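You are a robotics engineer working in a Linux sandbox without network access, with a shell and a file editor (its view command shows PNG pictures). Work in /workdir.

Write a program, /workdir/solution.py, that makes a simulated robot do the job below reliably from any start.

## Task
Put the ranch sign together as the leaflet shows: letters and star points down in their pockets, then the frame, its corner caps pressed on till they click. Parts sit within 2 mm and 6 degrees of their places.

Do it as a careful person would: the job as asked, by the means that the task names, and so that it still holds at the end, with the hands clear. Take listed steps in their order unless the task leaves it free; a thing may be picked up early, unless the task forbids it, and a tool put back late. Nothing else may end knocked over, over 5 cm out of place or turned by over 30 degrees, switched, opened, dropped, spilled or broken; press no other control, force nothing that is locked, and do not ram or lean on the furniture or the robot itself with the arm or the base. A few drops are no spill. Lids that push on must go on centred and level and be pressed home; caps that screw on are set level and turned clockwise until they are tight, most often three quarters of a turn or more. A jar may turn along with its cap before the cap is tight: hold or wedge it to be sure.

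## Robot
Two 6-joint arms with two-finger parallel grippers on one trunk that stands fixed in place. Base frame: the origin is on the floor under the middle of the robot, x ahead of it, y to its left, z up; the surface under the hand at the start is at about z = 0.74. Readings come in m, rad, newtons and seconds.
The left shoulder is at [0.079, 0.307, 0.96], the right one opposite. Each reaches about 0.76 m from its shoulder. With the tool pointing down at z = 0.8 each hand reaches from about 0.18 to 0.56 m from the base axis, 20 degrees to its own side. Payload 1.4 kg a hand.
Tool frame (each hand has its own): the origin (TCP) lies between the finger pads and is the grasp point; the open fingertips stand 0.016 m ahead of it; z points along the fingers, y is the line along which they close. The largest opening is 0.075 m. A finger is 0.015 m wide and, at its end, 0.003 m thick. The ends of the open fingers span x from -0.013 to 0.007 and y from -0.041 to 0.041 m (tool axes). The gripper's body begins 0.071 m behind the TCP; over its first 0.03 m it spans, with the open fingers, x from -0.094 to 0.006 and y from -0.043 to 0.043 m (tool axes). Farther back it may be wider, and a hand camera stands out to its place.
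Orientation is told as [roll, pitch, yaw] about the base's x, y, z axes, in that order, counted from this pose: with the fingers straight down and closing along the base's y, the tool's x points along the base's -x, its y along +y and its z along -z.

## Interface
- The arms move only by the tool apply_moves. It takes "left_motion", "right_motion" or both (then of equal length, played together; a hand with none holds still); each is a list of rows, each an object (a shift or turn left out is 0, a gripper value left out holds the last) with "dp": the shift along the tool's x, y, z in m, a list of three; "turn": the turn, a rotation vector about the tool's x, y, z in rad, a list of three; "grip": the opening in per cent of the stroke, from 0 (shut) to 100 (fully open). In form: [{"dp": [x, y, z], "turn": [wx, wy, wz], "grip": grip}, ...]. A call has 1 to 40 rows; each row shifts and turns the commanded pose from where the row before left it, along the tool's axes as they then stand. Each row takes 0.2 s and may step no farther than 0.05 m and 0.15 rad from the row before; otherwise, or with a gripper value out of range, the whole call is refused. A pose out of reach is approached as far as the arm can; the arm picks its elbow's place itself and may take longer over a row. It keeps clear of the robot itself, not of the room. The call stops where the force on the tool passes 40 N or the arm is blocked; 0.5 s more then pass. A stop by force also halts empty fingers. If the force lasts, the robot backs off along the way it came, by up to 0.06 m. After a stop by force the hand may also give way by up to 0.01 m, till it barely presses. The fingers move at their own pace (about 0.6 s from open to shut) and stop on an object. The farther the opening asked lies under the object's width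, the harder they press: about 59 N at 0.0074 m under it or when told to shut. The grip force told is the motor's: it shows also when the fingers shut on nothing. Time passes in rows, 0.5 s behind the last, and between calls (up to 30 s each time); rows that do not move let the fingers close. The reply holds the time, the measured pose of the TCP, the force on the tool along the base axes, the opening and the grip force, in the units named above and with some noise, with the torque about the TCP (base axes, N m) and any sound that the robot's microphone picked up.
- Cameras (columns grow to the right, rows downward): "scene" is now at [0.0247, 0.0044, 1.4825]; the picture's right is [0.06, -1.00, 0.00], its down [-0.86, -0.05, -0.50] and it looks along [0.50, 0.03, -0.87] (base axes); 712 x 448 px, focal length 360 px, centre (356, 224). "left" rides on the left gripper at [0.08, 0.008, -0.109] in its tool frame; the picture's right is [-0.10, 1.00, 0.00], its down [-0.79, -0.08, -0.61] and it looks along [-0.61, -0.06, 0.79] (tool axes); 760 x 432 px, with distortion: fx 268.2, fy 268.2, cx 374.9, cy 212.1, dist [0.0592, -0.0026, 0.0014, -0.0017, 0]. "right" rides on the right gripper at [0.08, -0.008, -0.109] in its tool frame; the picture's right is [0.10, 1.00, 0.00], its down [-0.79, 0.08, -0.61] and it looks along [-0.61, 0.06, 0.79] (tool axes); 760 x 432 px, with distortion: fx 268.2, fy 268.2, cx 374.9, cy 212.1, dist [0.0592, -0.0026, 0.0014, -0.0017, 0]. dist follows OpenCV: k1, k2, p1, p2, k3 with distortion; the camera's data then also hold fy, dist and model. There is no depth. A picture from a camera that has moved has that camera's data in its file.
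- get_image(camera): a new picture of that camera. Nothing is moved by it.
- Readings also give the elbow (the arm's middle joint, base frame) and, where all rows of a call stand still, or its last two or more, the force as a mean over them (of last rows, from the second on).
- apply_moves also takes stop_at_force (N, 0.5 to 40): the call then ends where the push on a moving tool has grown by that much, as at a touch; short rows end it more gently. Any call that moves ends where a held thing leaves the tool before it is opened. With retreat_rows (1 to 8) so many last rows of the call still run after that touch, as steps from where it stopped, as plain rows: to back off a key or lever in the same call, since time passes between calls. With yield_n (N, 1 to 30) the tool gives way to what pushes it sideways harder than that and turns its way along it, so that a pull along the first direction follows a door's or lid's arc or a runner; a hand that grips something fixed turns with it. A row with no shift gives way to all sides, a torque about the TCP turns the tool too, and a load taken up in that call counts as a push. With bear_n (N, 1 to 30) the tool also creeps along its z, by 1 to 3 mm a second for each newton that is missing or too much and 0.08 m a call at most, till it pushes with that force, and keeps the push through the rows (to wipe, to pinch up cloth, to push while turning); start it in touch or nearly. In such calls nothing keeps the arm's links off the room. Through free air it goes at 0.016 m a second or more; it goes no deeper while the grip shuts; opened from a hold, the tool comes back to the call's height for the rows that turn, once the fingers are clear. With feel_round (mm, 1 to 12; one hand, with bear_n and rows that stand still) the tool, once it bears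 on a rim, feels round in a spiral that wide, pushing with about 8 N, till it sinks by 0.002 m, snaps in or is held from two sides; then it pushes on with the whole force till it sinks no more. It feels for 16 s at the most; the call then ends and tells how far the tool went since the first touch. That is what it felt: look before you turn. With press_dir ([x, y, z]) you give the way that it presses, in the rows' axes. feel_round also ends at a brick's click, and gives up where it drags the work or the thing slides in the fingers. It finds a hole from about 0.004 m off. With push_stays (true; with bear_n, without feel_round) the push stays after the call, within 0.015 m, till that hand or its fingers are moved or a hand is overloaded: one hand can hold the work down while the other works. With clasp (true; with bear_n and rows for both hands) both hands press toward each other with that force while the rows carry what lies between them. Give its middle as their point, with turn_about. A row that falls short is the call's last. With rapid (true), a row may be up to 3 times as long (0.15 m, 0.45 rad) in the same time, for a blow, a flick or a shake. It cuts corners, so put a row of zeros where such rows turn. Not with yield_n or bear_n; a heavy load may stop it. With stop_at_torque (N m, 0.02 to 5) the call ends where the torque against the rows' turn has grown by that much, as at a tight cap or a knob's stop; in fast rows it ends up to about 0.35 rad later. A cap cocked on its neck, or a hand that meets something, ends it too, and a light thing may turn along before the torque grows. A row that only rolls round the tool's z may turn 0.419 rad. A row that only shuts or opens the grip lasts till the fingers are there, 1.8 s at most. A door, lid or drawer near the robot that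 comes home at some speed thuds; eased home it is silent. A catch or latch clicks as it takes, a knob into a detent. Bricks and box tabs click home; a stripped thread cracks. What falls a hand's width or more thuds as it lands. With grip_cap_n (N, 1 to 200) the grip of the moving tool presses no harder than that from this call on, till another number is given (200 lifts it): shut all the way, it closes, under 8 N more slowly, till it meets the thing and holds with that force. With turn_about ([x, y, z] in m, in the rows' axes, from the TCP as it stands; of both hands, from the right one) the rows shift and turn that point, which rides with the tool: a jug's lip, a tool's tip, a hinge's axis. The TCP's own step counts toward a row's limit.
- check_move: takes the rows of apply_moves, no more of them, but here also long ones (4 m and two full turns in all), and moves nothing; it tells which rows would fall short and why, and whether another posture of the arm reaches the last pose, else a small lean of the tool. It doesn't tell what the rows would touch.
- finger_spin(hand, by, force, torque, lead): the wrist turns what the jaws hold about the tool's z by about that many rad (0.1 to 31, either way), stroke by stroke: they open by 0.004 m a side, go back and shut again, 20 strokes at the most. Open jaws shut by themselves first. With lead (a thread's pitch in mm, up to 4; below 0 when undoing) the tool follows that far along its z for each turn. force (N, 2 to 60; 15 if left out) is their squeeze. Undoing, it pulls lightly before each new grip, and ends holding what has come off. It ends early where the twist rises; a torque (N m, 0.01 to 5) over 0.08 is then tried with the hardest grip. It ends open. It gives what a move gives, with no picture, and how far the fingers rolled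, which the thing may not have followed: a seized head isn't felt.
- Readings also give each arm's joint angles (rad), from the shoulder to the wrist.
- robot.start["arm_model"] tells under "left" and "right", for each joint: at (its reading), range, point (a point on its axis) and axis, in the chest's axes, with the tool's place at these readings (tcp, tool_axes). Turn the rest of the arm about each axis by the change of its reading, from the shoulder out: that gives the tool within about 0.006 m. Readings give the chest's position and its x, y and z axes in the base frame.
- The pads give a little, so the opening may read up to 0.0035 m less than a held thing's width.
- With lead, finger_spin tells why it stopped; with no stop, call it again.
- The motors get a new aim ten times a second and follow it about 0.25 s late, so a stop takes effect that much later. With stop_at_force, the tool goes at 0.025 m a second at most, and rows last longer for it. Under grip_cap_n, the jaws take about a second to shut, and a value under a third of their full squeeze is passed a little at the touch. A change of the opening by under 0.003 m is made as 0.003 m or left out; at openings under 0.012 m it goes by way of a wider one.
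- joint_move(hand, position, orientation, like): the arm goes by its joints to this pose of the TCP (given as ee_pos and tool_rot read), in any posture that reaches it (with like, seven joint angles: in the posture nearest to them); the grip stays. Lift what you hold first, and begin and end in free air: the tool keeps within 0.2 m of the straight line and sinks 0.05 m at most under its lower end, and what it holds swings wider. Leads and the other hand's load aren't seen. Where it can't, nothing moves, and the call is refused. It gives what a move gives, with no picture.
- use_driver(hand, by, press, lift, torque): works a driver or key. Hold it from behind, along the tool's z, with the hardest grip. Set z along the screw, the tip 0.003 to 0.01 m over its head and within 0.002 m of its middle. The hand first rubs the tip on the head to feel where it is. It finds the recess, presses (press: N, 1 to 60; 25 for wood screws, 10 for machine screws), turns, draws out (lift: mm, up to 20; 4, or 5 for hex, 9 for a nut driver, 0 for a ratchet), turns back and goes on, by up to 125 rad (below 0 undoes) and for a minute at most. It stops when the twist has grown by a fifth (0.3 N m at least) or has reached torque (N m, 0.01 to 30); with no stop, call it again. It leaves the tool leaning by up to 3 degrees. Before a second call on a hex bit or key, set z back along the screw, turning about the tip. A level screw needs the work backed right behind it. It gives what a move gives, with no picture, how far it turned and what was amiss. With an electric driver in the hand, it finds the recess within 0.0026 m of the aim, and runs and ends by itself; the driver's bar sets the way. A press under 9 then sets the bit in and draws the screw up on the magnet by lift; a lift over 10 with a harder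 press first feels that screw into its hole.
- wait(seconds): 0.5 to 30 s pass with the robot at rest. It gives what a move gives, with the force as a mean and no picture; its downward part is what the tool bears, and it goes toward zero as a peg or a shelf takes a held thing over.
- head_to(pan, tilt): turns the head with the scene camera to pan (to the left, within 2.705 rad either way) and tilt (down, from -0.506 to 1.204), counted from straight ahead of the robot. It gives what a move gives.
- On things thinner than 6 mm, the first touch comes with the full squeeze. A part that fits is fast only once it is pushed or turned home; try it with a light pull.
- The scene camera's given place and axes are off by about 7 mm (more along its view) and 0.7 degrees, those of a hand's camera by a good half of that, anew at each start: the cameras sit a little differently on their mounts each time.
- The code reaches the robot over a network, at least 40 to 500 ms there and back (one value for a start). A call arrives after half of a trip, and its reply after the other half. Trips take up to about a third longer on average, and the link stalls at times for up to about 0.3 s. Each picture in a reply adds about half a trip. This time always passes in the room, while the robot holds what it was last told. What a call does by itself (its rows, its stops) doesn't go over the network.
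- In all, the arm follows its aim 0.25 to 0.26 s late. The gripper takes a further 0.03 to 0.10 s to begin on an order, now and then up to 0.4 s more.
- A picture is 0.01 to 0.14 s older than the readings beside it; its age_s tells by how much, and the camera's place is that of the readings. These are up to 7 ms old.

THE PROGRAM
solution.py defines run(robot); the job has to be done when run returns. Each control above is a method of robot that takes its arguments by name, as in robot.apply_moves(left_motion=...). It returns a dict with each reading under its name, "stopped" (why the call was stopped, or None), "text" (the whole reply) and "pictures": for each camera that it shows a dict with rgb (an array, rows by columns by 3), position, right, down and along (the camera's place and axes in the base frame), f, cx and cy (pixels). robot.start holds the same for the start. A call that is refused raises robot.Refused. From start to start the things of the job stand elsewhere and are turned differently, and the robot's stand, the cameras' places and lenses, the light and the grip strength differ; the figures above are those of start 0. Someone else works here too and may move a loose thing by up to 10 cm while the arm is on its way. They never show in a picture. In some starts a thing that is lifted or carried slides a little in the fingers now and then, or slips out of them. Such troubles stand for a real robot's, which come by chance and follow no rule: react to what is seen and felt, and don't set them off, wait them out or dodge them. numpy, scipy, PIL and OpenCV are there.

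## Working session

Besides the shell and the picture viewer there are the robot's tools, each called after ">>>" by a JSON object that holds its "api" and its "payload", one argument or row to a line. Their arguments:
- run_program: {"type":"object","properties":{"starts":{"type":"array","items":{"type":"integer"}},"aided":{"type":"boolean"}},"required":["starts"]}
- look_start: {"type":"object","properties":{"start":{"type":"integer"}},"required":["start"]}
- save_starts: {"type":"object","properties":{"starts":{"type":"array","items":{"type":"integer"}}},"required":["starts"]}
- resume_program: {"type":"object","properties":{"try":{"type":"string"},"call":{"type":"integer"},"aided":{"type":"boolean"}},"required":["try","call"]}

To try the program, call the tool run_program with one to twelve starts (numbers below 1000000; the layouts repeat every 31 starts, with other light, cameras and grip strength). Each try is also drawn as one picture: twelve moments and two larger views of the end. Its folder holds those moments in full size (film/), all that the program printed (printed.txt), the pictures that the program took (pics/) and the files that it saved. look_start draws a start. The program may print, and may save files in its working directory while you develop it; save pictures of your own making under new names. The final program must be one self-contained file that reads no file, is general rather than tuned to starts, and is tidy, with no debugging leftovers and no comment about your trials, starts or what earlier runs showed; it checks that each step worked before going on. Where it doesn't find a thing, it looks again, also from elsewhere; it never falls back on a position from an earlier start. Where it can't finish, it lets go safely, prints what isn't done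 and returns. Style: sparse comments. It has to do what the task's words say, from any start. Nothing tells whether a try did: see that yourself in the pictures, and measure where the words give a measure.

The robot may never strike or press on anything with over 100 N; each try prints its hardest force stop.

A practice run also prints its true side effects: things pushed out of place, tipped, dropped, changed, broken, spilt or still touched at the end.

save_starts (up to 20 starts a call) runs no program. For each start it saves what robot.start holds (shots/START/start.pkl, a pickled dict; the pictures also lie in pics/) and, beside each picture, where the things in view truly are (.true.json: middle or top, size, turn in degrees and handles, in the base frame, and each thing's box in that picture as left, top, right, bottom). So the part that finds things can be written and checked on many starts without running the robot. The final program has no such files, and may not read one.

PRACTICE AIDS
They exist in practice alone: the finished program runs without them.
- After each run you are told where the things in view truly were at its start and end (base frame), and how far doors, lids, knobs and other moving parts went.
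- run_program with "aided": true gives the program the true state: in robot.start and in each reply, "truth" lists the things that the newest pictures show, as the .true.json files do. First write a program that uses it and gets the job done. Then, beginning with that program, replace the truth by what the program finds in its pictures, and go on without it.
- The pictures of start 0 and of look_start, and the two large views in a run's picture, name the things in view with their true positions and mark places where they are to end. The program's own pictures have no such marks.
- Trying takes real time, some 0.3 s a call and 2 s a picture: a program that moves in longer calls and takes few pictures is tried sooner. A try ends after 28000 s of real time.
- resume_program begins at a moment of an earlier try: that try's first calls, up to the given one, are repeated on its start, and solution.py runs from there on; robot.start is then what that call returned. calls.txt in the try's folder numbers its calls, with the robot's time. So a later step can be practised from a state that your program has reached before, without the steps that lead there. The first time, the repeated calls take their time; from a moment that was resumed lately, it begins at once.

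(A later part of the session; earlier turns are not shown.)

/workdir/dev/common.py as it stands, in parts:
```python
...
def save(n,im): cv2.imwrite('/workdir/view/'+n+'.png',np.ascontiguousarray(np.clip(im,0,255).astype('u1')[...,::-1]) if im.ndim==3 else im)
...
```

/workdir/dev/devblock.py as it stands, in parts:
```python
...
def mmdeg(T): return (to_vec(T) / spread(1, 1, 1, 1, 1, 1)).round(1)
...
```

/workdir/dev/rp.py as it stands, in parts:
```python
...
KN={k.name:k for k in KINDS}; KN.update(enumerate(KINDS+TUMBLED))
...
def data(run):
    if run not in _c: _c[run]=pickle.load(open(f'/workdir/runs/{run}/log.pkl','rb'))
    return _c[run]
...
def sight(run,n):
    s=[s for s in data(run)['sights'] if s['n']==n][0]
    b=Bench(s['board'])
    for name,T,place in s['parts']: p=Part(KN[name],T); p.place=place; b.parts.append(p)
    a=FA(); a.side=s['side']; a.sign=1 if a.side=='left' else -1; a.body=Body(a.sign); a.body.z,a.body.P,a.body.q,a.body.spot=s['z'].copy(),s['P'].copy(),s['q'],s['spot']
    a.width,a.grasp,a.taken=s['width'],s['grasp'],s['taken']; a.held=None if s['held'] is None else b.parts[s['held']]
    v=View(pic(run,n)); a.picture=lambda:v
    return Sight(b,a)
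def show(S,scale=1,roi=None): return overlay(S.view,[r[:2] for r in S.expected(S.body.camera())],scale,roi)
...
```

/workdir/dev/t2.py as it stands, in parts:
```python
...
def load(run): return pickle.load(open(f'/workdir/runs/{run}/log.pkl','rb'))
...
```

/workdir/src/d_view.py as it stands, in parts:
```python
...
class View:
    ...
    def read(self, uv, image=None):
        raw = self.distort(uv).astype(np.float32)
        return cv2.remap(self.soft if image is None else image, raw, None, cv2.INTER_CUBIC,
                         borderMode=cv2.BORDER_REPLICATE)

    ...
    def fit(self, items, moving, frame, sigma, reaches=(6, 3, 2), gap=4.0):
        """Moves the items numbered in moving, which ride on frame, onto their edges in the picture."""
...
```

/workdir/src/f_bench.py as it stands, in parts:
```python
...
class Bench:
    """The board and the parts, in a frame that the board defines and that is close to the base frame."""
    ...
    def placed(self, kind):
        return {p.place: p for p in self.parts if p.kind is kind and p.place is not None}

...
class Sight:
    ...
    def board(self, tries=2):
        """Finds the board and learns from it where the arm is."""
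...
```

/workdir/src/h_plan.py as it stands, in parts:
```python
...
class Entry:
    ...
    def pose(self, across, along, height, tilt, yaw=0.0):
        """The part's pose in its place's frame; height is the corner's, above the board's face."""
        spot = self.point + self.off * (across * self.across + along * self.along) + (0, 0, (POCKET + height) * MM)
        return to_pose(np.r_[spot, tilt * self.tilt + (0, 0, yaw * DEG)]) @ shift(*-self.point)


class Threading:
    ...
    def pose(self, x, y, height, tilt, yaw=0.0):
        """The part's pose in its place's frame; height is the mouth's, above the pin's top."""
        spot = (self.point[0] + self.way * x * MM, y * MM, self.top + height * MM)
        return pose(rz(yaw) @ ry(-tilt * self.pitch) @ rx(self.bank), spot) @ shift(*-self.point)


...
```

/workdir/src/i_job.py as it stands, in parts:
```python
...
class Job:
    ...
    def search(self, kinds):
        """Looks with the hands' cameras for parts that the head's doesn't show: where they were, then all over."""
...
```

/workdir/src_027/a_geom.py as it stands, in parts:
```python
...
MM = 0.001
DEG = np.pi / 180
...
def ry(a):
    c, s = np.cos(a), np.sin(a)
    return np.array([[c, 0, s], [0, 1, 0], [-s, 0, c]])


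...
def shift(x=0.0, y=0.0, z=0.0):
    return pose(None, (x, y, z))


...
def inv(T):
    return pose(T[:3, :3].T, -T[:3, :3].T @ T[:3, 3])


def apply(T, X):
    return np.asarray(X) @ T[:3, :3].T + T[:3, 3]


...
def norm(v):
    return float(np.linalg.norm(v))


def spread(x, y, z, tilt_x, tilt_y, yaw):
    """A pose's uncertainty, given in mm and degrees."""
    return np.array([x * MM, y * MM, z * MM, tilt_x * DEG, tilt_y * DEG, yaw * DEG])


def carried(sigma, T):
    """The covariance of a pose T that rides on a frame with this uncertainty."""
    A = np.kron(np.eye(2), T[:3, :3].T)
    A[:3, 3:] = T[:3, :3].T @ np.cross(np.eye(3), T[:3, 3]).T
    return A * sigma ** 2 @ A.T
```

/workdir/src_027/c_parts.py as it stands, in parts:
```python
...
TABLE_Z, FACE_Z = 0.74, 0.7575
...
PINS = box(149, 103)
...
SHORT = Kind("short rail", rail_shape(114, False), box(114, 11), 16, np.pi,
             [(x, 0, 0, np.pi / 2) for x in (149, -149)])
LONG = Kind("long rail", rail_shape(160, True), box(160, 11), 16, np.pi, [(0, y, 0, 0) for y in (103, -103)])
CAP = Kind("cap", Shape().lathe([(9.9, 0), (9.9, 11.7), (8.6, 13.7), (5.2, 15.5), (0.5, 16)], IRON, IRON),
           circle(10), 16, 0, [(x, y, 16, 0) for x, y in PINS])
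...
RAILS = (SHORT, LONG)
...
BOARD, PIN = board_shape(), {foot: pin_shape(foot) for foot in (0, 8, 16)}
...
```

View /workdir/view/a.png

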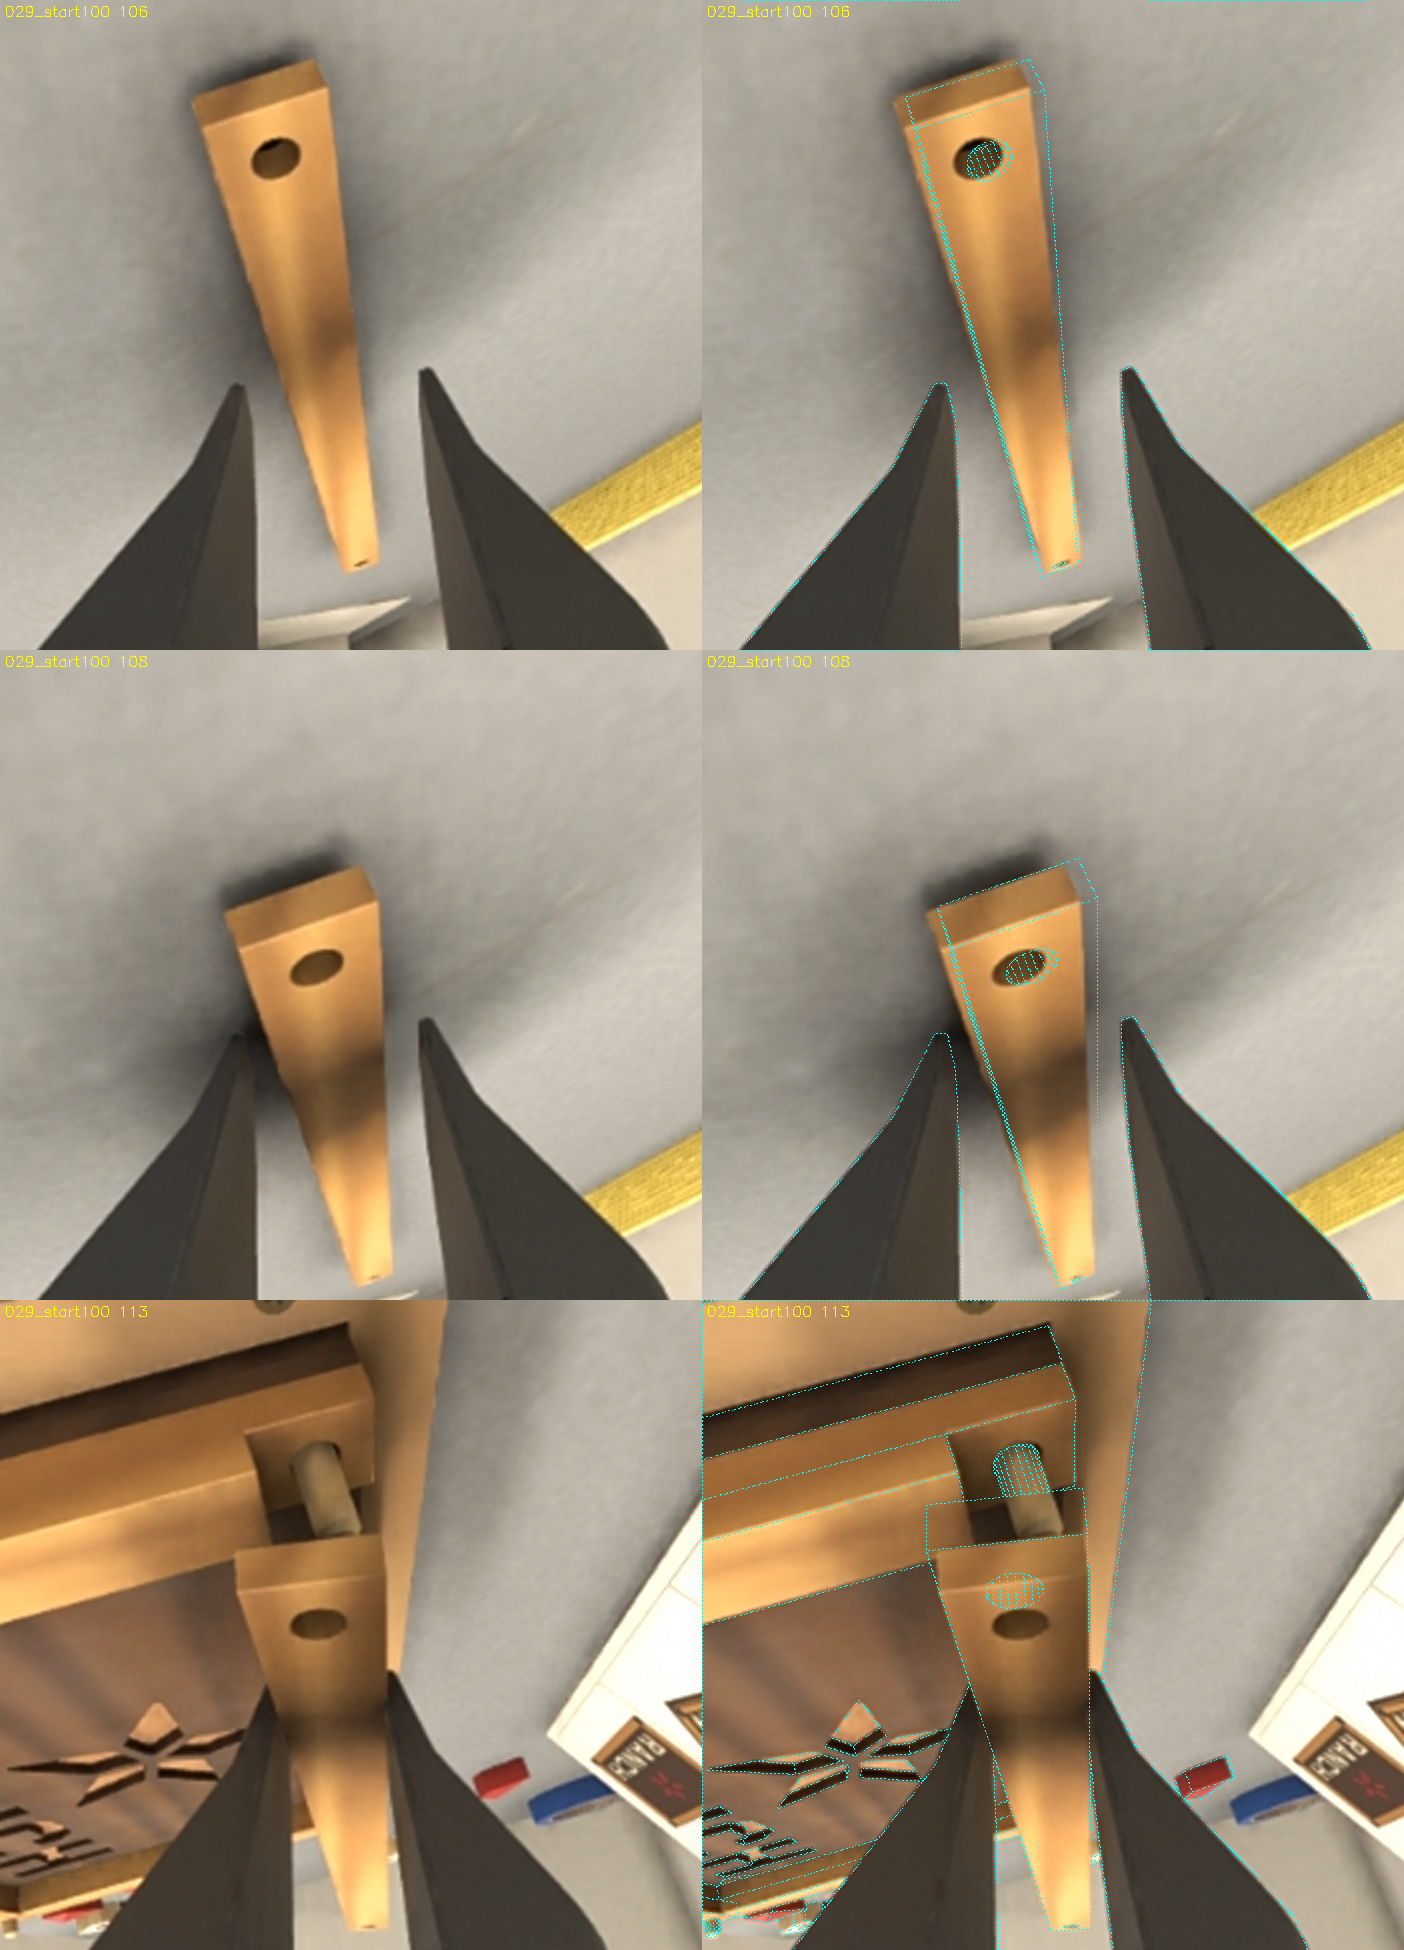

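```bash
cd /workdir/dev; cat > q15.py <<'EOF'
from rp import *
S=sight('029_start100',113); S.board()
arm,mount=S.arm,S.body.mount()
def attempt(slide, turn, sigma, *reaches):
    arm.grasp = pose(ry(turn * DEG), slide * np.cross((0, 1, 0), arm.taken[:3, 2])) @ arm.taken
    f=S.fit([arm.held], inv(mount) @ arm.grasp, carried(sigma, arm.grasp), (*reaches, 8, 3, 2))
    print(slide,turn,'%.2f %d %.2f'%(f.share,f.count,f.merit),mmdeg(mount@f.T@inv(arm.taken)),mmdeg(inv(arm.taken)@mount@f.T)); return f
attempt(0, 0, spread(1.5, 0.5, 1.5, 0.7, 2, 1))
for turn in (-12,0,12): attempt(0, turn, spread(5, 1, 5, 2, 8, 3), 24)
for s in (-12,-5,5,12): attempt(s * MM, 0, spread(4, 0.5, 1.5, 0.7, 2, 1), 16)
print()
F=[attempt(s * MM, 0, spread(3, 0.5, 1.5, 3, 2, 2), 12) for s in (-15,-12,-9,-6,-3,0,3,6,9,12,15)]
f=max(F,key=lambda f:f.merit); arm.grasp=mount@f.T
save('a',show(S,3,(250,40,520,290)))
EOF
python q15.py
```

```text
0 0 0.30 144 0.25 [ 3.4 -0.  -3.   0.7 -0.4 -0.2] [-4.3 -0.6  1.8 -0.7 -0.4 -0.1]
0 -12 0.35 164 0.31 [-3.9  0.1  0.6  1.4 -0.1 -0.5] [ 3.7 -0.8  1.6 -1.5 -0.1 -0.2]
0 0 0.35 165 0.31 [-3.9  0.1  0.5  1.3 -0.1 -0.5] [ 3.7 -0.8  1.6 -1.4 -0.1 -0.2]
0 12 0.36 168 0.32 [-4.2  0.3  0.9  2.6 -0.  -1.2] [ 4.1 -1.3  1.3 -2.8 -0.  -0.2]
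-0.012 0 0.26 129 0.17 [15.7 -0.1 -9.4  0.3  0.4  0.1] [-18.4  -0.8   0.1  -0.2   0.4  -0.3]
-0.005 0 0.30 145 0.25 [ 3.6 -0.  -3.4  0.7 -0.4 -0.2] [-4.7 -0.5  1.9 -0.7 -0.4 -0.1]
0.005 0 0.36 168 0.31 [-3.9 -0.1  0.6  0.4 -0.1 -0. ] [ 3.8 -0.6  1.5 -0.3 -0.1 -0.2]
0.012 0 0.35 166 0.31 [-4.2 -0.1  0.9  0.4 -0.1  0. ] [ 4.2 -0.6  1.4 -0.3 -0.1 -0.2]

-0.015 0 0.26 122 0.17 [16.3 -0.  -9.6  0.8 -0.8 -0.4] [-18.5  -0.5   2.3  -0.9  -0.8  -0. ]
-0.012 0 0.26 129 0.18 [15.2  0.2 -8.9  2.4 -0.1 -1.1] [-17.5  -1.1   0.9  -2.6  -0.1  -0.1]
-0.009000000000000001 0 0.30 144 0.25 [ 3.7  0.1 -3.5  1.3 -0.3 -0.6] [-4.7 -0.7  2.  -1.4 -0.3 -0.1]
-0.006 0 0.29 143 0.24 [ 3.6  0.1 -3.3  1.3 -0.4 -0.6] [-4.6 -0.7  1.9 -1.4 -0.4 -0.1]
-0.003 0 0.29 141 0.24 [ 3.6  0.1 -3.2  1.4 -0.4 -0.6] [-4.5 -0.8  1.8 -1.5 -0.4 -0.1]
0.0 0 0.35 166 0.31 [-3.8  0.1  0.5  1.3 -0.1 -0.5] [ 3.6 -0.8  1.6 -1.4 -0.1 -0.2]
0.003 0 0.36 168 0.31 [-3.9  0.1  0.6  1.5 -0.1 -0.6] [ 3.8 -0.9  1.5 -1.6 -0.1 -0.2]
0.006 0 0.35 167 0.31 [-4.   0.2  0.8  1.8 -0.1 -0.7] [ 3.9 -1.   1.4 -1.9 -0.1 -0.2]
0.009000000000000001 0 0.35 167 0.31 [-4.   0.1  0.8  1.7 -0.1 -0.7] [ 4.  -1.   1.4 -1.8 -0.1 -0.2]
0.012 0 0.36 169 0.32 [-4.2  0.3  1.1  2.4 -0.1 -1.1] [ 4.3 -1.2  1.3 -2.6 -0.1 -0.2]
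0.015 0 0.22 98 0.16 [-16.4  -0.7   7.   -2.2   0.4   1.6] [17.6 -0.2  0.8  2.7  0.4 -0.3]
```

View /workdir/view/a.png

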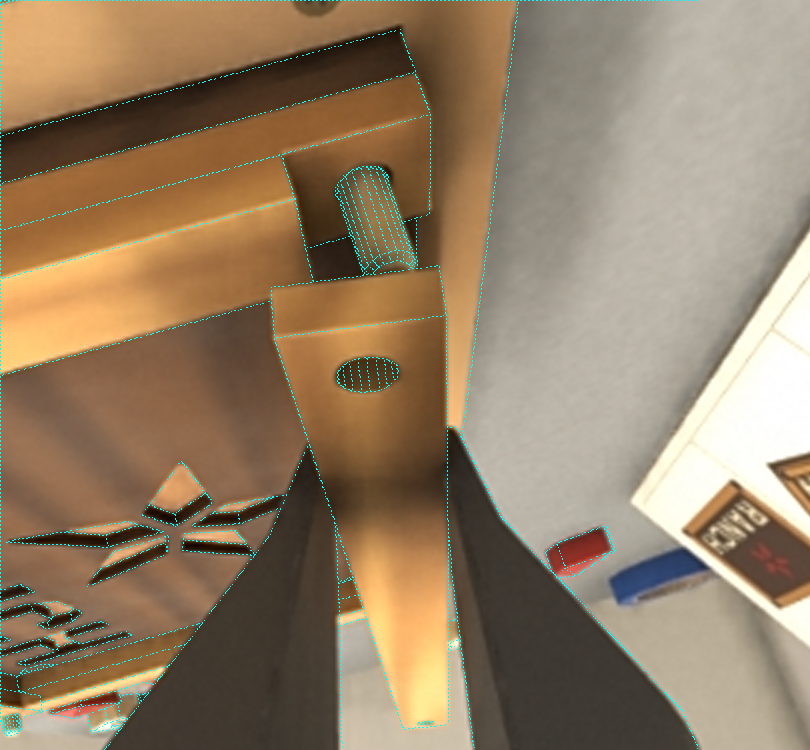

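```bash
cd /workdir/dev; cat ed.py; cat devblock.py; cat q7.py; ls ../runs | tr '\n' ' '
```

```text
def path(p): return p if p.startswith('/') else '/workdir/src/'+p+('' if p.endswith('.py') else '.py')
def sub(p,*pairs):
    p=path(p); s=open(p).read()
    for a,b in pairs:
        if s.count(a)!=1: print('!!! MISS',p,s.count(a),a[:90]); continue
        s=s.replace(a,b)
    open(p,'w').write(s)
def cut(p,a,b,new):
    p=path(p); s=open(p).read(); i=s.index(a); j=s.index(b,i+1) if b else len(s)
    open(p,'w').write(s[:i]+new+s[j:])


# ================================================================ DEV ONLY
import os, sys, pickle, time, traceback
np.set_printoptions(suppress=True, precision=3, linewidth=200)
_OUT, _LOG, _SIGHTS, _STATE = None, [], [], {}
def note(*a, **k):
    print(*[str(x).replace('  ', ' ').replace('  ', ' ') if isinstance(x, np.ndarray) else x for x in a], **k, file=_OUT, flush=True)
def mmdeg(T): return (to_vec(T) / spread(1, 1, 1, 1, 1, 1)).round(1)
def mishap():
    e = sys.exc_info()[1]
    return (str(e)[:110],) if isinstance(e, Trouble) else (traceback.format_exc(),)
_RESTS = []
def keep_rest(a, n): _RESTS.append((a.side, n, a.goal.copy(), a.play.copy(), a.load.copy(), np.array([np.zeros(6) + t for t in a.trim]), a.body.q.copy(), bool(a.held), len(_LOG)))
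def dev_stages(S): return [S[k] for k in _CFG.get('stages', range(5))]
def keep_sight(s):
    b, a = s.bench, s.arm
    _SIGHTS.append(dict(n=len(_LOG), side=a.side, z=a.body.z.copy(), P=a.body.P.copy(), q=a.body.q.copy(), spot=a.body.spot, width=a.width,
                        grasp=a.grasp, taken=a.taken, held=b.parts.index(a.held) if a.held in b.parts else None, board=b.board,
                        parts=[((KINDS + TUMBLED).index(p.kind), p.T, p.place) for p in b.parts], by=sys._getframe(2).f_code.co_name))
    note('#%d' % len(_LOG), end=' ')
_NAMES = {'wooden %s letter' % k.name.lower(): k for k in LETTER_KINDS}
_NAMES.update({'star point': STAR, 'short frame rail': SHORT, 'long frame rail': LONG, 'corner cap': CAP})
def truth_of(part, goal):
    T = [t for t in _LOG[-1]['reply'].get('truth', []) if _NAMES.get(t['name']) is part.kind.whole]
    if not T: return ''
    t = min(T, key=lambda t: norm(t['centre'] - goal[:3, 3]))
    return 'TRUTH z%.3f tilt %s' % (t['centre'][2], t['tilt']) if norm(t['centre'] - goal[:3, 3]) < .04 else ''
class Logged:
    def __init__(s, robot): s.robot, s.start, s.Refused = robot, robot.start, robot.Refused
    def __getattr__(s, name):
        def f(**k):
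            r = getattr(s.robot, name)(**k); c = dict(r)
            if c.get('pictures'): c['pictures'] = {n: {a: b for a, b in p.items() if a != 'rgb'} for n, p in c['pictures'].items()}
            _LOG.append(dict(name=name, args=k, reply=c))
            if r.get('stopped'): note('STOP', r['stopped'][:150])
            if r.get('heard'): note('HEARD', r['heard'], end=' ')
            return r
        return f
_run = run
def run(robot):
    global _OUT
    _OUT, t0 = open('out.txt', 'w'), time.time()
    _modes()
    try: _run(Logged(robot))
    except Exception: traceback.print_exc(file=_OUT); print('CRASH')
    finally:
        note('\nreal', round(time.time() - t0), 'cpu', round(time.process_time()), 'clock', max(l['reply'].get('clock', 0) for l in _LOG))
        pickle.dump(dict(log=_LOG, sights=_SIGHTS, rests=_RESTS), open('log.pkl', 'wb'))
def _modes():
    if _CFG.get('until'):
        advance = Job.advance
        def limited(job, kinds):
            if job.link.now['clock'] > _CFG['until']: raise KeyError('time is up')
            advance(job, kinds)
        Job.advance = limited
    if _CFG.get('far') or _CFG.get('only'):
        ignored, loose, look = [], Bench.loose, Job.look
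        def far_look(job):
            first = job.bench is None
            look(job)
            if first and _CFG.get('only'):
                for p in job.bench.parts:
                    if min(norm(p.T[:2, 3] - xy) for xy in _CFG['only']) > .03: ignored.append(Part(p.kind, p.T))
                    else: p.doubted = True
            elif first:
                ignored.extend(Part(p.kind, p.T) for p in job.bench.parts if p.score < .68 or
                               min(norm((p.T[:3, 3] - a.body.shoulder)[:2]) for a in job.arms) < .63 or Planner(job.bench, job.arms, p, job.sour).best())
        Job.look = far_look
        Bench.loose = lambda b, kinds=KINDS: [p for p in loose(b, kinds) if kinds is KINDS or not any(alike(p, q) for q in ignored)]
        Bench.lacking = lambda b, kinds: [p.kind for p in b.loose(kinds)]
    if _CFG.get('drop'):
        fit_in, left = Job.fit_in, list(_CFG['drop'])
        def dropping(job, move):
            arm, part = move.arm, move.part
            todo = [d for d in left if d[0] == part.kind.name[:3]]
            if not todo: return fit_in(job, move)
            left.remove(todo[0])
            _, how, height = todo[0]
            if how == 'place':
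                T = shift(z=height) @ move.end @ to_pose([0.004, 0.01, 0, 0.2, 0.3, 0.2])
            else:
                planner = Planner(job.bench, job.arms, part, job.sour)
                A = shift(z=height) @ pose(ry(how * DEG) if part.kind is STAR else ry(how * DEG))
                T = planner.refuge(np.where([hold == (arm, move.grasp) for hold in planner.holds], 0, np.inf), A)
                if not T: note('NO DROP SPOT'); return fit_in(job, move)
                T = T[1]
            job.hover(arm, T)
            arm.grip(0.06)
            arm.go(shift(*(0.03 * T[:3, 2] + (0, 0, 0.02))) @ arm.at)
            arm.held = None
            raise Trouble('DROPPED ON PURPOSE')
        Job.fit_in = dropping
from rp import *
run,a,b=sys.argv[1],int(sys.argv[2]),int(sys.argv[3]); name=sys.argv[4] if len(sys.argv)>4 else 'star point'
L=data(run)['log']
for k in range(a-1,b):
    l=L[k]; r=l['reply']; side='left' if 'left_motion' in l['args'] else 'right'
    if 'truth' not in r or side+'_ee_pos' not in r: print(k+1,l['name']); continue
    p=np.array(r[side+'_ee_pos']); T=[t for t in r['truth'] if t['name']==name]
    t=min(T,key=lambda t:norm(t['centre']-p)) if T else {}
    print(k+1,l['name'],len(l['args'].get(side+'_motion',[])),p,np.round(r[side+'_tool_rot'],2),r[side+'_gripper_width'],r[side+'_contact_force'],{k:v for k,v in t.items() if k in('centre','tilt','turn')},r.get('heard') or '')
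002_start1 004_start0 005_start0 006_start0 006_start4 007_start11 007_start12 007_start17 007_start19 007_start2 007_start26 007_start6 007_start7 008_start18 008_start29 009_start3 010_start24 010_start28 010_start4 011_start24 011_start3 011_start4 012_start13 012_start24 012_start3 012_start4 013_start0 013_start3 013_start4 014_start0 014_start19 014_start4 015_start31 015_start35 015_start43 015_start44 015_start55 015_start59 016_start42 016_start48 016_start50 017_start33 017_start38 017_start42 017_start48 017_start49 017_start50 018_start0 019_start48 020_start48 021_start62 021_start64 021_start69 021_start74 021_start81 021_start90 022_start62 023_start62 024_start62 025_start62 026_start32 026_start36 026_start39 026_start40 026_start41 026_start45 027_start46 027_start47 027_start51 027_start52 027_start53 027_start54 028_start53 029_start100 029_start104 029_start112 029_start119 029_start122 029_start93 029_start98 029_start99 
```

```bash
cd /workdir/dev; cat > q16.py <<'EOF'
from rp import *
import re
def rise2(S,part):
    kind,camera=part.kind,S.body.camera(); T0,place=part.T,part.place
    frame, half = inv(camera) @ part.T, np.abs(kind.outline).max(0)
    sigma = np.r_[0.0004, 0.0004, 0.003, np.minimum(0.003 / half[::-1], 0.07), 0.0004 / kind.radius]
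    fit = S.fit([part], frame, sigma, (8, 3, 2))
    up=lambda f:apply(inv(frame) @ f.T, np.insert(kind.outline, 2, 0, 1))[:, 2].max()
    out=[(fit.share,fit.count,fit.merit,up(fit),mmdeg(inv(frame)@fit.T))]
    for z,p in ((8,0),(17,0),(8,3),(8,-3),(4,1.5),(4,-1.5)):
        part.T=T0@pose(ry(p*DEG*0.16/half[0]),(0,0,z*MM)); part.place=None
        f=S.fit([part],inv(camera)@part.T,spread(5,3,3,2,1,1.5),(20,8,3,2))
        out.append((f.share,f.count,f.merit,up(f),mmdeg(inv(frame)@f.T)))
    part.T,part.place=T0,place
    return out
def scenery(self, camera, without=None):
    eye, back = camera[:3, 3], inv(camera)
    rank = {SHORT: 1, LONG: 2, CAP: 4}
    rows = [(-1, 0, BOARD, self.board, True)]
    rows += [(3.5*(p.T[2,3]>FACE_Z+.003) if p.place is None else rank.get(p.kind, 0), -norm(p.T[:3, 3] - eye), p.shape, p.T, p) for p in self.parts if p is not without]
    for x, y in PINS:
        foot = 16 if int(y < 0) in self.placed(LONG) else 8 if int(x < 0) in self.placed(SHORT) else 0
        rows.append((3, 0, PIN[foot], self.board @ shift(x * MM, y * MM), True))
    return [(shape, back @ T, owner) for _, _, shape, T, owner in sorted(rows, key=lambda r: r[:2])]
Bench.scenery=scenery
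R=[]
for run in sys.argv[2:]:
    txt=open(f'/workdir/runs/{run}/out.txt').read()
    for s in data(run)['sights']:
        if s.get('by')!='shows_home': continue
        m=re.search(r'#%d [^#]*'%s['n'],txt).group(0)
        if not any(KN[k] in RAILS and pl is not None for k,_,pl in s['parts']): continue
        S=sight(run,s['n']); S.body.P[21:27, 21:27] += np.diag(spread(1, 1, 1, 0.3, 0.3, 0.3) ** 2); found=S.board()
        rails=[p for p in S.bench.parts if p.kind in RAILS and p.place is not None]
        kind=LONG if any(p.kind is LONG for p in rails) else SHORT
        at=S.arm.at; aim=apply(at,(-0.02,0,0.09))
        p=min((p for p in rails if p.kind is kind),key=lambda p:min(norm((apply(p.T,(x*p.kind.radius,0,0))-aim)[:2]) for x in (-.8,.8)))
        tr=[t for t in data(run)['log'][s['n']-1]['reply'].get('truth',[]) if t['name']==('long' if kind is LONG else 'short')+' frame rail']
        t=min(tr,key=lambda t:norm(t['centre']-p.T[:3,3])) if tr else None
        z=t['centre'][2] if t and norm(t['centre']-p.T[:3,3])<.04 else None
        o=rise2(S,p); R.append((run,s['n'],kind.name,z,found,o))
pickle.dump(R,open(sys.argv[1],'wb'))
EOF
(python q16.py /tmp/r1.pk $(cd ../runs; ls -d 029_* 021_*) &  python q16.py /tmp/r2.pk $(cd ../runs; ls -d 026_* 027_*); wait) 2>&1 | tail; cat > q17.py <<'EOF'
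import pickle,numpy as np
R=pickle.load(open('/tmp/r1.pk','rb'))+pickle.load(open('/tmp/r2.pk','rb'))
print(len(R))
rows=[]
for run,n,kind,z,found,o in R:
    h=o[0]; alt=[a for a in o[1:] if a[3]>.004]; low=[a for a in o[1:] if a[3]<=.004]
    a=max(alt,key=lambda a:a[2]) if alt else (0,0,0,0,0); l=max([h]+low,key=lambda a:a[2])
    rows.append((a[2]-h[2],run,n,kind,z,found,'home %.2f %.2f %.1f'%(h[0],h[2],h[3]*1e3),'low %.2f'%l[2],'alt %.2f %.2f %.1f'%(a[0],a[2],a[3]*1e3),a[4]))
rows.sort(key=lambda r:-r[0])
for r in rows:
    if r[0]>-0.03 or (r[4] or 0)>.768: print('%.2f'%r[0],*r[1:])
print(np.percentile([o[0][2] for *_,z,f,o in R if z and z<.768],[0,1,5,25,50]))
EOF
python q17.py
```

```text
345
0.43 026_start36 359 long rail 0.758 False home 0.04 0.01 8.3 low 0.01 alt 0.47 0.44 21.3 [  2.6  -4.4  15.7 -10.1   1.3   0.5]
0.36 021_start90 352 long rail 0.78 True home 0.48 0.40 24.3 low 0.40 alt 0.87 0.77 19.4 [-13.    8.1   4.8  14.   -4.2   0.8]
0.33 029_start100 129 long rail 0.783 True home 0.55 0.48 20.7 low 0.48 alt 0.91 0.81 17.4 [ 7.6 -0.7 17.3 -0.  -0.  -0.6]
0.32 029_start100 133 long rail 0.783 False home 0.48 0.36 0.5 low 0.36 alt 0.63 0.68 14.3 [10.1  2.9 12.3 -0.2 -0.7 -1.4]
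0.28 027_start53 338 short rail 0.779 True home 0.42 0.34 8.6 low 0.34 alt 0.72 0.63 19.4 [ 3.4  3.9  6.8  2.7 -6.1  1.3]
0.24 026_start36 357 long rail 0.758 True home 0.22 0.20 12.2 low 0.20 alt 0.44 0.44 9.9 [ 7.7  2.   7.7 -4.9 -0.4 -1.4]
0.20 029_start100 131 long rail 0.783 True home 0.54 0.43 1.4 low 0.43 alt 0.62 0.63 16.5 [ 8.7  2.3 14.3  0.  -0.8 -1.2]
0.20 029_start100 141 long rail 0.783 False home 0.48 0.36 1.0 low 0.74 alt 0.58 0.56 14.2 [-1.3  3.8 13.   0.2 -0.4 -0.9]
0.20 029_start100 139 long rail 0.783 True home 0.56 0.46 0.7 low 0.46 alt 0.63 0.66 16.7 [ 8.3  2.1 14.4  0.1 -0.8 -1.3]
0.13 027_start54 334 long rail 0.766 True home 0.56 0.61 -0.2 low 0.61 alt 0.82 0.74 16.0 [-13.3  -2.2  11.7 -19.2  -0.2   0.1]
0.13 027_start47 317 short rail 0.766 True home 0.76 0.68 -0.1 low 0.69 alt 0.89 0.81 7.8 [-13.3   0.7   5.1  -8.5   0.6  -0.2]
0.12 029_start100 58 short rail 0.766 True home 0.87 0.71 3.8 low 0.71 alt 0.91 0.83 5.4 [-5.2 -0.   3.1 -1.2  1.1 -0.4]
0.11 026_start36 351 long rail 0.758 True home 0.43 0.33 -0.2 low 0.43 alt 0.56 0.44 13.2 [-2.8  1.9  8.4 -1.1  1.6  0.6]
0.09 029_start98 128 long rail 0.766 True home 0.40 0.38 -1.4 low 0.53 alt 0.58 0.47 24.8 [-2.6  4.6 23.2 -3.4 -0.3 -0.1]
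0.09 026_start41 254 short rail 0.766 True home 0.58 0.54 0.7 low 0.65 alt 0.68 0.62 4.4 [ 1.1  0.5  1.9  0.9 -1.2  0.2]
0.08 027_start54 330 long rail 0.766 True home 0.47 0.49 -1.2 low 0.57 alt 0.63 0.57 11.1 [-10.3  -8.    7.6  -5.   -0.9  -0.8]
0.08 029_start122 50 short rail 0.766 True home 0.79 0.69 1.5 low 0.73 alt 0.85 0.76 4.1 [-3.7 -0.3  2.3 -1.5  0.8 -0.4]
0.07 021_start74 345 long rail 0.77 True home 0.67 0.59 6.8 low 0.59 alt 0.72 0.66 10.5 [ 1.1  0.5  4.9  0.7 -2.   0.1]
0.07 029_start99 74 short rail 0.766 True home 0.61 0.63 -0.5 low 0.63 alt 0.79 0.70 16.8 [-14.4  -8.   12.5 -11.3   1.    0.7]
0.07 027_start53 336 short rail 0.779 True home 0.81 0.67 11.1 low 0.67 alt 0.84 0.74 17.5 [ 0.1  0.9  9.5  0.2 -4.   0.6]
0.06 021_start74 252 short rail 0.766 True home 0.56 0.59 -0.1 low 0.59 alt 0.75 0.65 9.8 [-10.4   5.1   8.1   7.8  -0.1  -0.1]
0.06 027_start46 261 short rail 0.766 True home 0.62 0.64 -0.6 low 0.73 alt 0.80 0.70 21.6 [-20.8 -11.4  17.2 -13.2   0.9   0.6]
0.05 027_start52 316 long rail 0.77 False home 0.54 0.48 6.1 low 0.48 alt 0.56 0.53 5.4 [ 0.1  5.1  0.   0.7 -1.9 -0.5]
0.05 021_start64 273 short rail 0.766 True home 0.88 0.76 0.6 low 0.76 alt 0.87 0.80 5.3 [ 2.1  0.4  1.6 -0.1 -1.9 -0.1]
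0.05 029_start119 107 long rail 0.766 True home 0.37 0.38 0.4 low 0.38 alt 0.53 0.43 14.9 [-8.1 -1.6 10.8  7.2  1.1  1.7]
0.04 027_start51 308 short rail 0.766 True home 0.87 0.74 0.3 low 0.74 alt 0.87 0.78 6.0 [ 2.4  0.6  1.4  0.4 -2.3  0.4]
0.04 026_start40 332 long rail 0.766 True home 0.58 0.46 3.2 low 0.54 alt 0.61 0.50 5.5 [-1.7  0.1  2.3  0.1 -1.1  0.3]
0.03 027_start53 395 long rail 0.766 True home 0.85 0.70 2.3 low 0.70 alt 0.86 0.73 4.2 [-2.3  0.2  1.8  0.2 -0.8  0.1]
0.03 027_start46 217 short rail 0.766 True home 0.75 0.69 0.9 low 0.70 alt 0.81 0.72 5.5 [-0.   0.8  3.5  1.  -0.9  0.1]
0.03 026_start32 288 short rail 0.766 True home 0.82 0.76 5.5 low 0.81 alt 0.86 0.79 4.5 [ 2.3 -1.1  1.  -1.7 -1.6  0.1]
0.03 021_start90 350 long rail 0.78 True home 0.59 0.57 24.6 low 0.57 alt 0.60 0.59 25.6 [ 1.2  1.4 12.7 -0.2 -4.6  0. ]
0.03 026_start40 306 short rail 0.766 True home 0.74 0.73 0.1 low 0.73 alt 0.81 0.75 7.3 [-13.7   4.3   5.5   8.4   0.1  -0.1]
0.03 027_start52 312 long rail 0.77 True home 0.65 0.64 7.0 low 0.66 alt 0.67 0.67 4.4 [ 0.5  5.   0.6  1.  -1.3  0.2]
0.02 027_start54 292 long rail 0.775 True home 0.82 0.65 4.0 low 0.65 alt 0.82 0.67 11.2 [ 0.1  0.1  6.2 -0.5 -1.8  0.1]
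0.02 027_start51 290 short rail 0.766 True home 0.88 0.75 1.6 low 0.77 alt 0.87 0.77 4.8 [ 1.9 -0.2  1.   0.5 -1.8 -0.1]
0.01 021_start74 347 long rail 0.77 True home 0.81 0.62 8.8 low 0.62 alt 0.80 0.64 7.0 [13.4  2.7  3.9  8.9 -0.5 -0. ]
0.01 027_start51 314 short rail 0.766 True home 0.57 0.47 2.3 low 0.49 alt 0.58 0.48 6.4 [ 4.3  0.3  1.3 -1.2 -2.5  2.3]
0.01 021_start90 205 short rail 0.766 True home 0.89 0.77 3.9 low 0.77 alt 0.87 0.78 10.2 [ 0.6  2.   5.2  1.6 -2.3  0.8]
0.01 029_start98 56 short rail 0.766 True home 0.89 0.77 1.5 low 0.77 alt 0.87 0.77 8.2 [ 1.6  0.5  2.7  0.2 -2.8  0.2]
0.01 029_start93 50 short rail 0.766 True home 0.59 0.51 0.8 low 0.56 alt 0.59 0.51 5.2 [ 3.9 -0.3  0.2 -1.  -2.4  2. ]
0.01 026_start41 321 long rail 0.766 True home 0.88 0.73 -0.3 low 0.76 alt 0.86 0.74 5.1 [ 1.4  0.1  0.9 -0.7 -1.5  0.2]
0.00 029_start100 64 short rail 0.766 True home 0.56 0.47 1.0 low 0.48 alt 0.56 0.48 5.3 [ 4.5 -0.   0.3 -0.9 -2.5  2.3]
0.00 027_start53 369 short rail 0.766 True home 0.66 0.57 1.4 low 0.57 alt 0.65 0.57 8.1 [ 1.1  1.2  3.2 -1.7 -2.3  1. ]
0.00 027_start54 248 short rail 0.766 True home 0.78 0.75 -0.2 low 0.75 alt 0.85 0.75 12.2 [-13.3   6.2   9.9   9.9   0.2  -0.3]
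-0.01 021_start90 326 long rail 0.78 True home 0.68 0.49 -1.8 low 0.49 alt 0.62 0.49 11.5 [-10.6   1.8   3.3   0.6   2.9   0.4]
-0.01 026_start39 244 short rail 0.766 True home 0.90 0.82 3.4 low 0.82 alt 0.89 0.81 6.1 [ 1.4  0.3  3.3  0.1 -1.4  0.6]
-0.01 029_start98 62 short rail 0.766 True home 0.53 0.44 0.7 low 0.45 alt 0.52 0.44 5.2 [ 4.4  0.6  0.4 -0.7 -2.4  2.1]
-0.01 027_start54 297 long rail 0.775 True home 0.69 0.71 16.3 low 0.71 alt 0.69 0.70 14.8 [ 0.  -1.   7.6  0.5 -2.6 -0.3]
-0.01 026_start40 302 short rail 0.766 True home 0.96 0.91 5.6 low 0.91 alt 0.96 0.90 4.9 [-1.5  0.   4.1 -0.5 -0.4 -0.1]
-0.01 027_start52 310 long rail 0.77 True home 0.92 0.75 4.1 low 0.75 alt 0.90 0.74 7.3 [ 0.7  0.5  4.8 -0.8 -0.8 -0. ]
-0.01 027_start47 313 short rail 0.766 True home 0.96 0.90 3.7 low 0.90 alt 0.95 0.89 4.6 [-2.3  0.1  2.9 -0.5  0.8 -0.1]
-0.01 021_start69 471 long rail 0.766 True home 0.69 0.56 0.1 low 0.63 alt 0.67 0.55 4.2 [ 0.6  0.5  1.3 -0.4 -1.   0. ]
-0.01 027_start51 366 long rail 0.77 True home 0.56 0.62 8.3 low 0.62 alt 0.57 0.60 7.3 [ 3.3  0.8  4.6  0.3 -1.   0.4]
-0.02 027_start53 340 short rail 0.779 True home 0.81 0.65 19.4 low 0.65 alt 0.74 0.64 23.5 [ 1.1 -0.4 11.1 -0.1 -6.2  0.7]
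-0.02 027_start51 362 long rail 0.77 True home 0.62 0.62 8.6 low 0.62 alt 0.61 0.60 8.7 [ 0.4  3.3  2.   1.2 -2.3 -0.7]
-0.02 026_start41 279 short rail 0.766 True home 0.97 0.91 1.8 low 0.91 alt 0.96 0.89 4.8 [-0.1 -0.1  3.  -1.4 -0.8 -0. ]
-0.02 021_start64 291 short rail 0.766 True home 0.92 0.85 5.3 low 0.85 alt 0.89 0.83 4.5 [-1.3  0.6  3.5  1.4  0.3 -0.5]
-0.03 021_start81 350 short rail 0.766 True home 0.61 0.57 1.5 low 0.62 alt 0.60 0.55 7.4 [ 1.4 -1.5  2.7 -0.3 -2.3 -1.3]
-0.03 029_start98 34 short rail 0.766 True home 0.87 0.81 0.0 low 0.81 alt 0.90 0.79 5.6 [ 1.   0.4  2.   1.3 -1.7 -0.1]
-0.03 021_start74 349 long rail 0.77 True home 0.58 0.62 8.5 low 0.62 alt 0.62 0.59 8.5 [-1.   2.2  4.3  6.3 -1.1  0.2]
-0.03 021_start69 377 short rail 0.766 True home 0.91 0.78 1.8 low 0.78 alt 0.85 0.75 4.5 [ 0.6  0.9  2.5  0.4 -1.   0.2]
-0.03 027_start54 274 long rail 0.766 True home 0.91 0.74 0.2 low 0.74 alt 0.88 0.71 4.5 [-0.1  0.4  2.   0.9 -0.8  0. ]
-0.03 027_start54 294 long rail 0.775 True home 0.94 0.86 17.9 low 0.86 alt 0.93 0.83 18.0 [ 1.1  0.1  8.2  2.7 -3.3 -0.2]
-0.07 027_start51 360 long rail 0.77 True home 0.90 0.78 9.2 low 0.78 alt 0.85 0.70 9.0 [ 0.   0.4  4.9  0.2 -1.5  0.2]
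-0.45 027_start51 364 long rail 0.77 True home 0.61 0.61 -1.5 low 0.64 alt 0.19 0.16 20.2 [ 1.  -3.2 19.9  0.8 -0.1 -0.1]
-0.73 027_start52 314 long rail 0.77 True home 0.72 0.73 -1.1 low 0.73 alt 0.00 0.00 0.0 0
[0.01406435 0.35618219 0.43569237 0.54506617 0.636644  ]
```

```bash
cd /workdir/dev; cat > q17.py <<'EOF'
import pickle,numpy as np
R=pickle.load(open('/tmp/r1.pk','rb'))+pickle.load(open('/tmp/r2.pk','rb'))
from collections import Counter
C=Counter()
for run,n,kind,z,found,o in R:
    h=o[0]; good=z is not None and abs(z-.766)<.002
    old=h[0]>.35 and h[3]<.003
    alt=[a for a in o[1:5] if a[2]>h[2]+.1 and abs(a[4][3])<6]
    new=old
    if alt:
        a=max(alt,key=lambda a:a[2]); lat=np.hypot(a[4][0],abs(a[4][1])+abs(a[4][5])*2.5)
        new=a[0]>.35 and max(a[3]*1e3,.6*lat)<3
    C[(None if z is None else good,found,old,new)]+=1
    if (not good and old) or (good and (old!=new or not found)): print(run,n,kind,z,found,old,new,'%.2f %.2f %.1f'%(h[0],h[2],h[3]*1e3),alt and (round(a[2],2),a[4]))
for k,v in sorted(C.items(),key=str): print('true,found,old,new',k,v)
EOF
python q17.py
```

```text
021_start64 299 short rail 0.766 True True False 0.43 0.44 0.1 (np.float64(0.57), array([ 5.9, -7.3, -4.1, -2.2, -0.9,  2.1]))
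021_start64 339 long rail 0.766 True True False 0.44 0.46 -0.0 (np.float64(0.56), array([ 6. ,  6.7, -3.3,  1. , -0. ,  0.3]))
021_start69 525 long rail 0.766 True True False 0.45 0.45 -0.0 (np.float64(0.56), array([ 1.5,  7.8, -3.6,  1.1,  0.5,  1. ]))
021_start74 370 long rail 0.766 True True False 0.48 0.51 -0.0 (np.float64(0.65), array([-6.5,  5.3, -3.1,  1. ,  0.1,  0.2]))
021_start90 326 long rail 0.78 True True True 0.68 0.49 -1.8 []
021_start90 348 long rail 0.766 True True False 0.40 0.43 -0.2 (np.float64(0.56), array([ 6.9,  5.9, -3.3,  1.1,  0.1,  0.3]))
021_start90 373 long rail 0.766 True True False 0.45 0.50 -0.2 (np.float64(0.6), array([-5.8,  5.4, -2.8,  1. , -0.2, -0.5]))
029_start100 131 long rail 0.783 True True False 0.54 0.43 1.4 (np.float64(0.63), array([ 8.7,  2.3, 14.3,  0. , -0.8, -1.2]))
029_start100 133 long rail 0.783 False True False 0.48 0.36 0.5 (np.float64(0.68), array([10.1,  2.9, 12.3, -0.2, -0.7, -1.4]))
029_start100 139 long rail 0.783 True True False 0.56 0.46 0.7 (np.float64(0.66), array([ 8.3,  2.1, 14.4,  0.1, -0.8, -1.3]))
029_start100 141 long rail 0.783 False True False 0.48 0.36 1.0 (np.float64(0.56), array([-1.3,  3.8, 13. ,  0.2, -0.4, -0.9]))
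029_start104 102 long rail 0.766 True True False 0.42 0.41 -2.2 (np.float64(0.58), array([ 5.4,  5.8, -5.7,  2.3, -0. ,  0.3]))
029_start104 106 long rail 0.766 True True False 0.38 0.39 0.0 (np.float64(0.53), array([ 6.4,  7.8, -3.6,  1.5,  0.1,  0.1]))
029_start112 129 long rail 0.766 True True False 0.41 0.41 -0.1 (np.float64(0.53), array([ 6.9,  5.8, -3.9,  1.2,  0.3,  0.5]))
029_start119 56 short rail 0.766 True True False 0.59 0.54 -0.2 (np.float64(0.7), array([ 4.5, -4. , -2.5, -1.9, -0.4,  0.6]))
029_start119 103 long rail 0.766 True True False 0.49 0.46 -2.1 (np.float64(0.56), array([ 6.1,  5.9, -6. ,  3.1, -0.3,  0. ]))
029_start93 102 long rail 0.766 True True False 0.36 0.36 -0.2 (np.float64(0.51), array([ 5.3,  6.8, -3.3,  1.4, -0.1, -0.2]))
029_start98 124 long rail 0.766 True True False 0.45 0.43 -0.1 (np.float64(0.56), array([ 5.4,  9. , -3.9,  1.5,  0.2,  0.5]))
029_start98 128 long rail 0.766 True True False 0.40 0.38 -1.4 (np.float64(0.53), array([ 6.3,  6.5, -5.6,  2.9, -0.1,  0.2]))
026_start32 336 long rail 0.766 True True False 0.38 0.36 -0.3 (np.float64(0.48), array([ 4.8,  7.3, -3.6,  0.9, -0.2, -0.2]))
026_start36 351 long rail 0.758 True True False 0.43 0.33 -0.2 (np.float64(0.44), array([-2.8,  1.9,  8.4, -1.1,  1.6,  0.6]))
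026_start40 358 long rail 0.766 True True False 0.47 0.46 -0.8 (np.float64(0.56), array([ 3.1,  4.7, -4.2,  1.7, -0.3, -0.3]))
027_start46 307 long rail 0.766 True True False 0.49 0.51 0.0 (np.float64(0.62), array([ 5.9,  6.1, -3.4,  0.8, -0.1, -0.2]))
027_start47 378 long rail 0.766 True True False 0.51 0.47 -0.8 (np.float64(0.6), array([ 5.9,  4.5, -3.8,  1.7,  0.8,  0.7]))
027_start51 364 long rail 0.77 True True True 0.61 0.61 -1.5 []
027_start52 314 long rail 0.77 True True True 0.72 0.73 -1.1 []
027_start52 361 long rail 0.766 True True False 0.57 0.58 -0.5 (np.float64(0.68), array([-0.8,  6.4, -4.7,  1.2,  0.3,  0.3]))
027_start52 363 long rail 0.766 True True False 0.46 0.47 -0.5 (np.float64(0.62), array([ 3. ,  5.5, -4.6,  1.4, -0.3, -0.4]))
027_start53 421 long rail 0.766 True True False 0.45 0.44 -0.3 (np.float64(0.58), array([ 4.3,  4.6, -4.1,  1.6,  0.4,  0.5]))
true,found,old,new (False, False, False, False) 2
true,found,old,new (False, False, np.True_, np.False_) 2
true,found,old,new (False, True, np.False_, np.False_) 18
true,found,old,new (False, True, np.True_, np.False_) 3
true,found,old,new (False, True, np.True_, np.True_) 3
true,found,old,new (True, True, np.False_, np.False_) 12
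true,found,old,new (True, True, np.True_, np.False_) 21
true,found,old,new (True, True, np.True_, np.True_) 284
```

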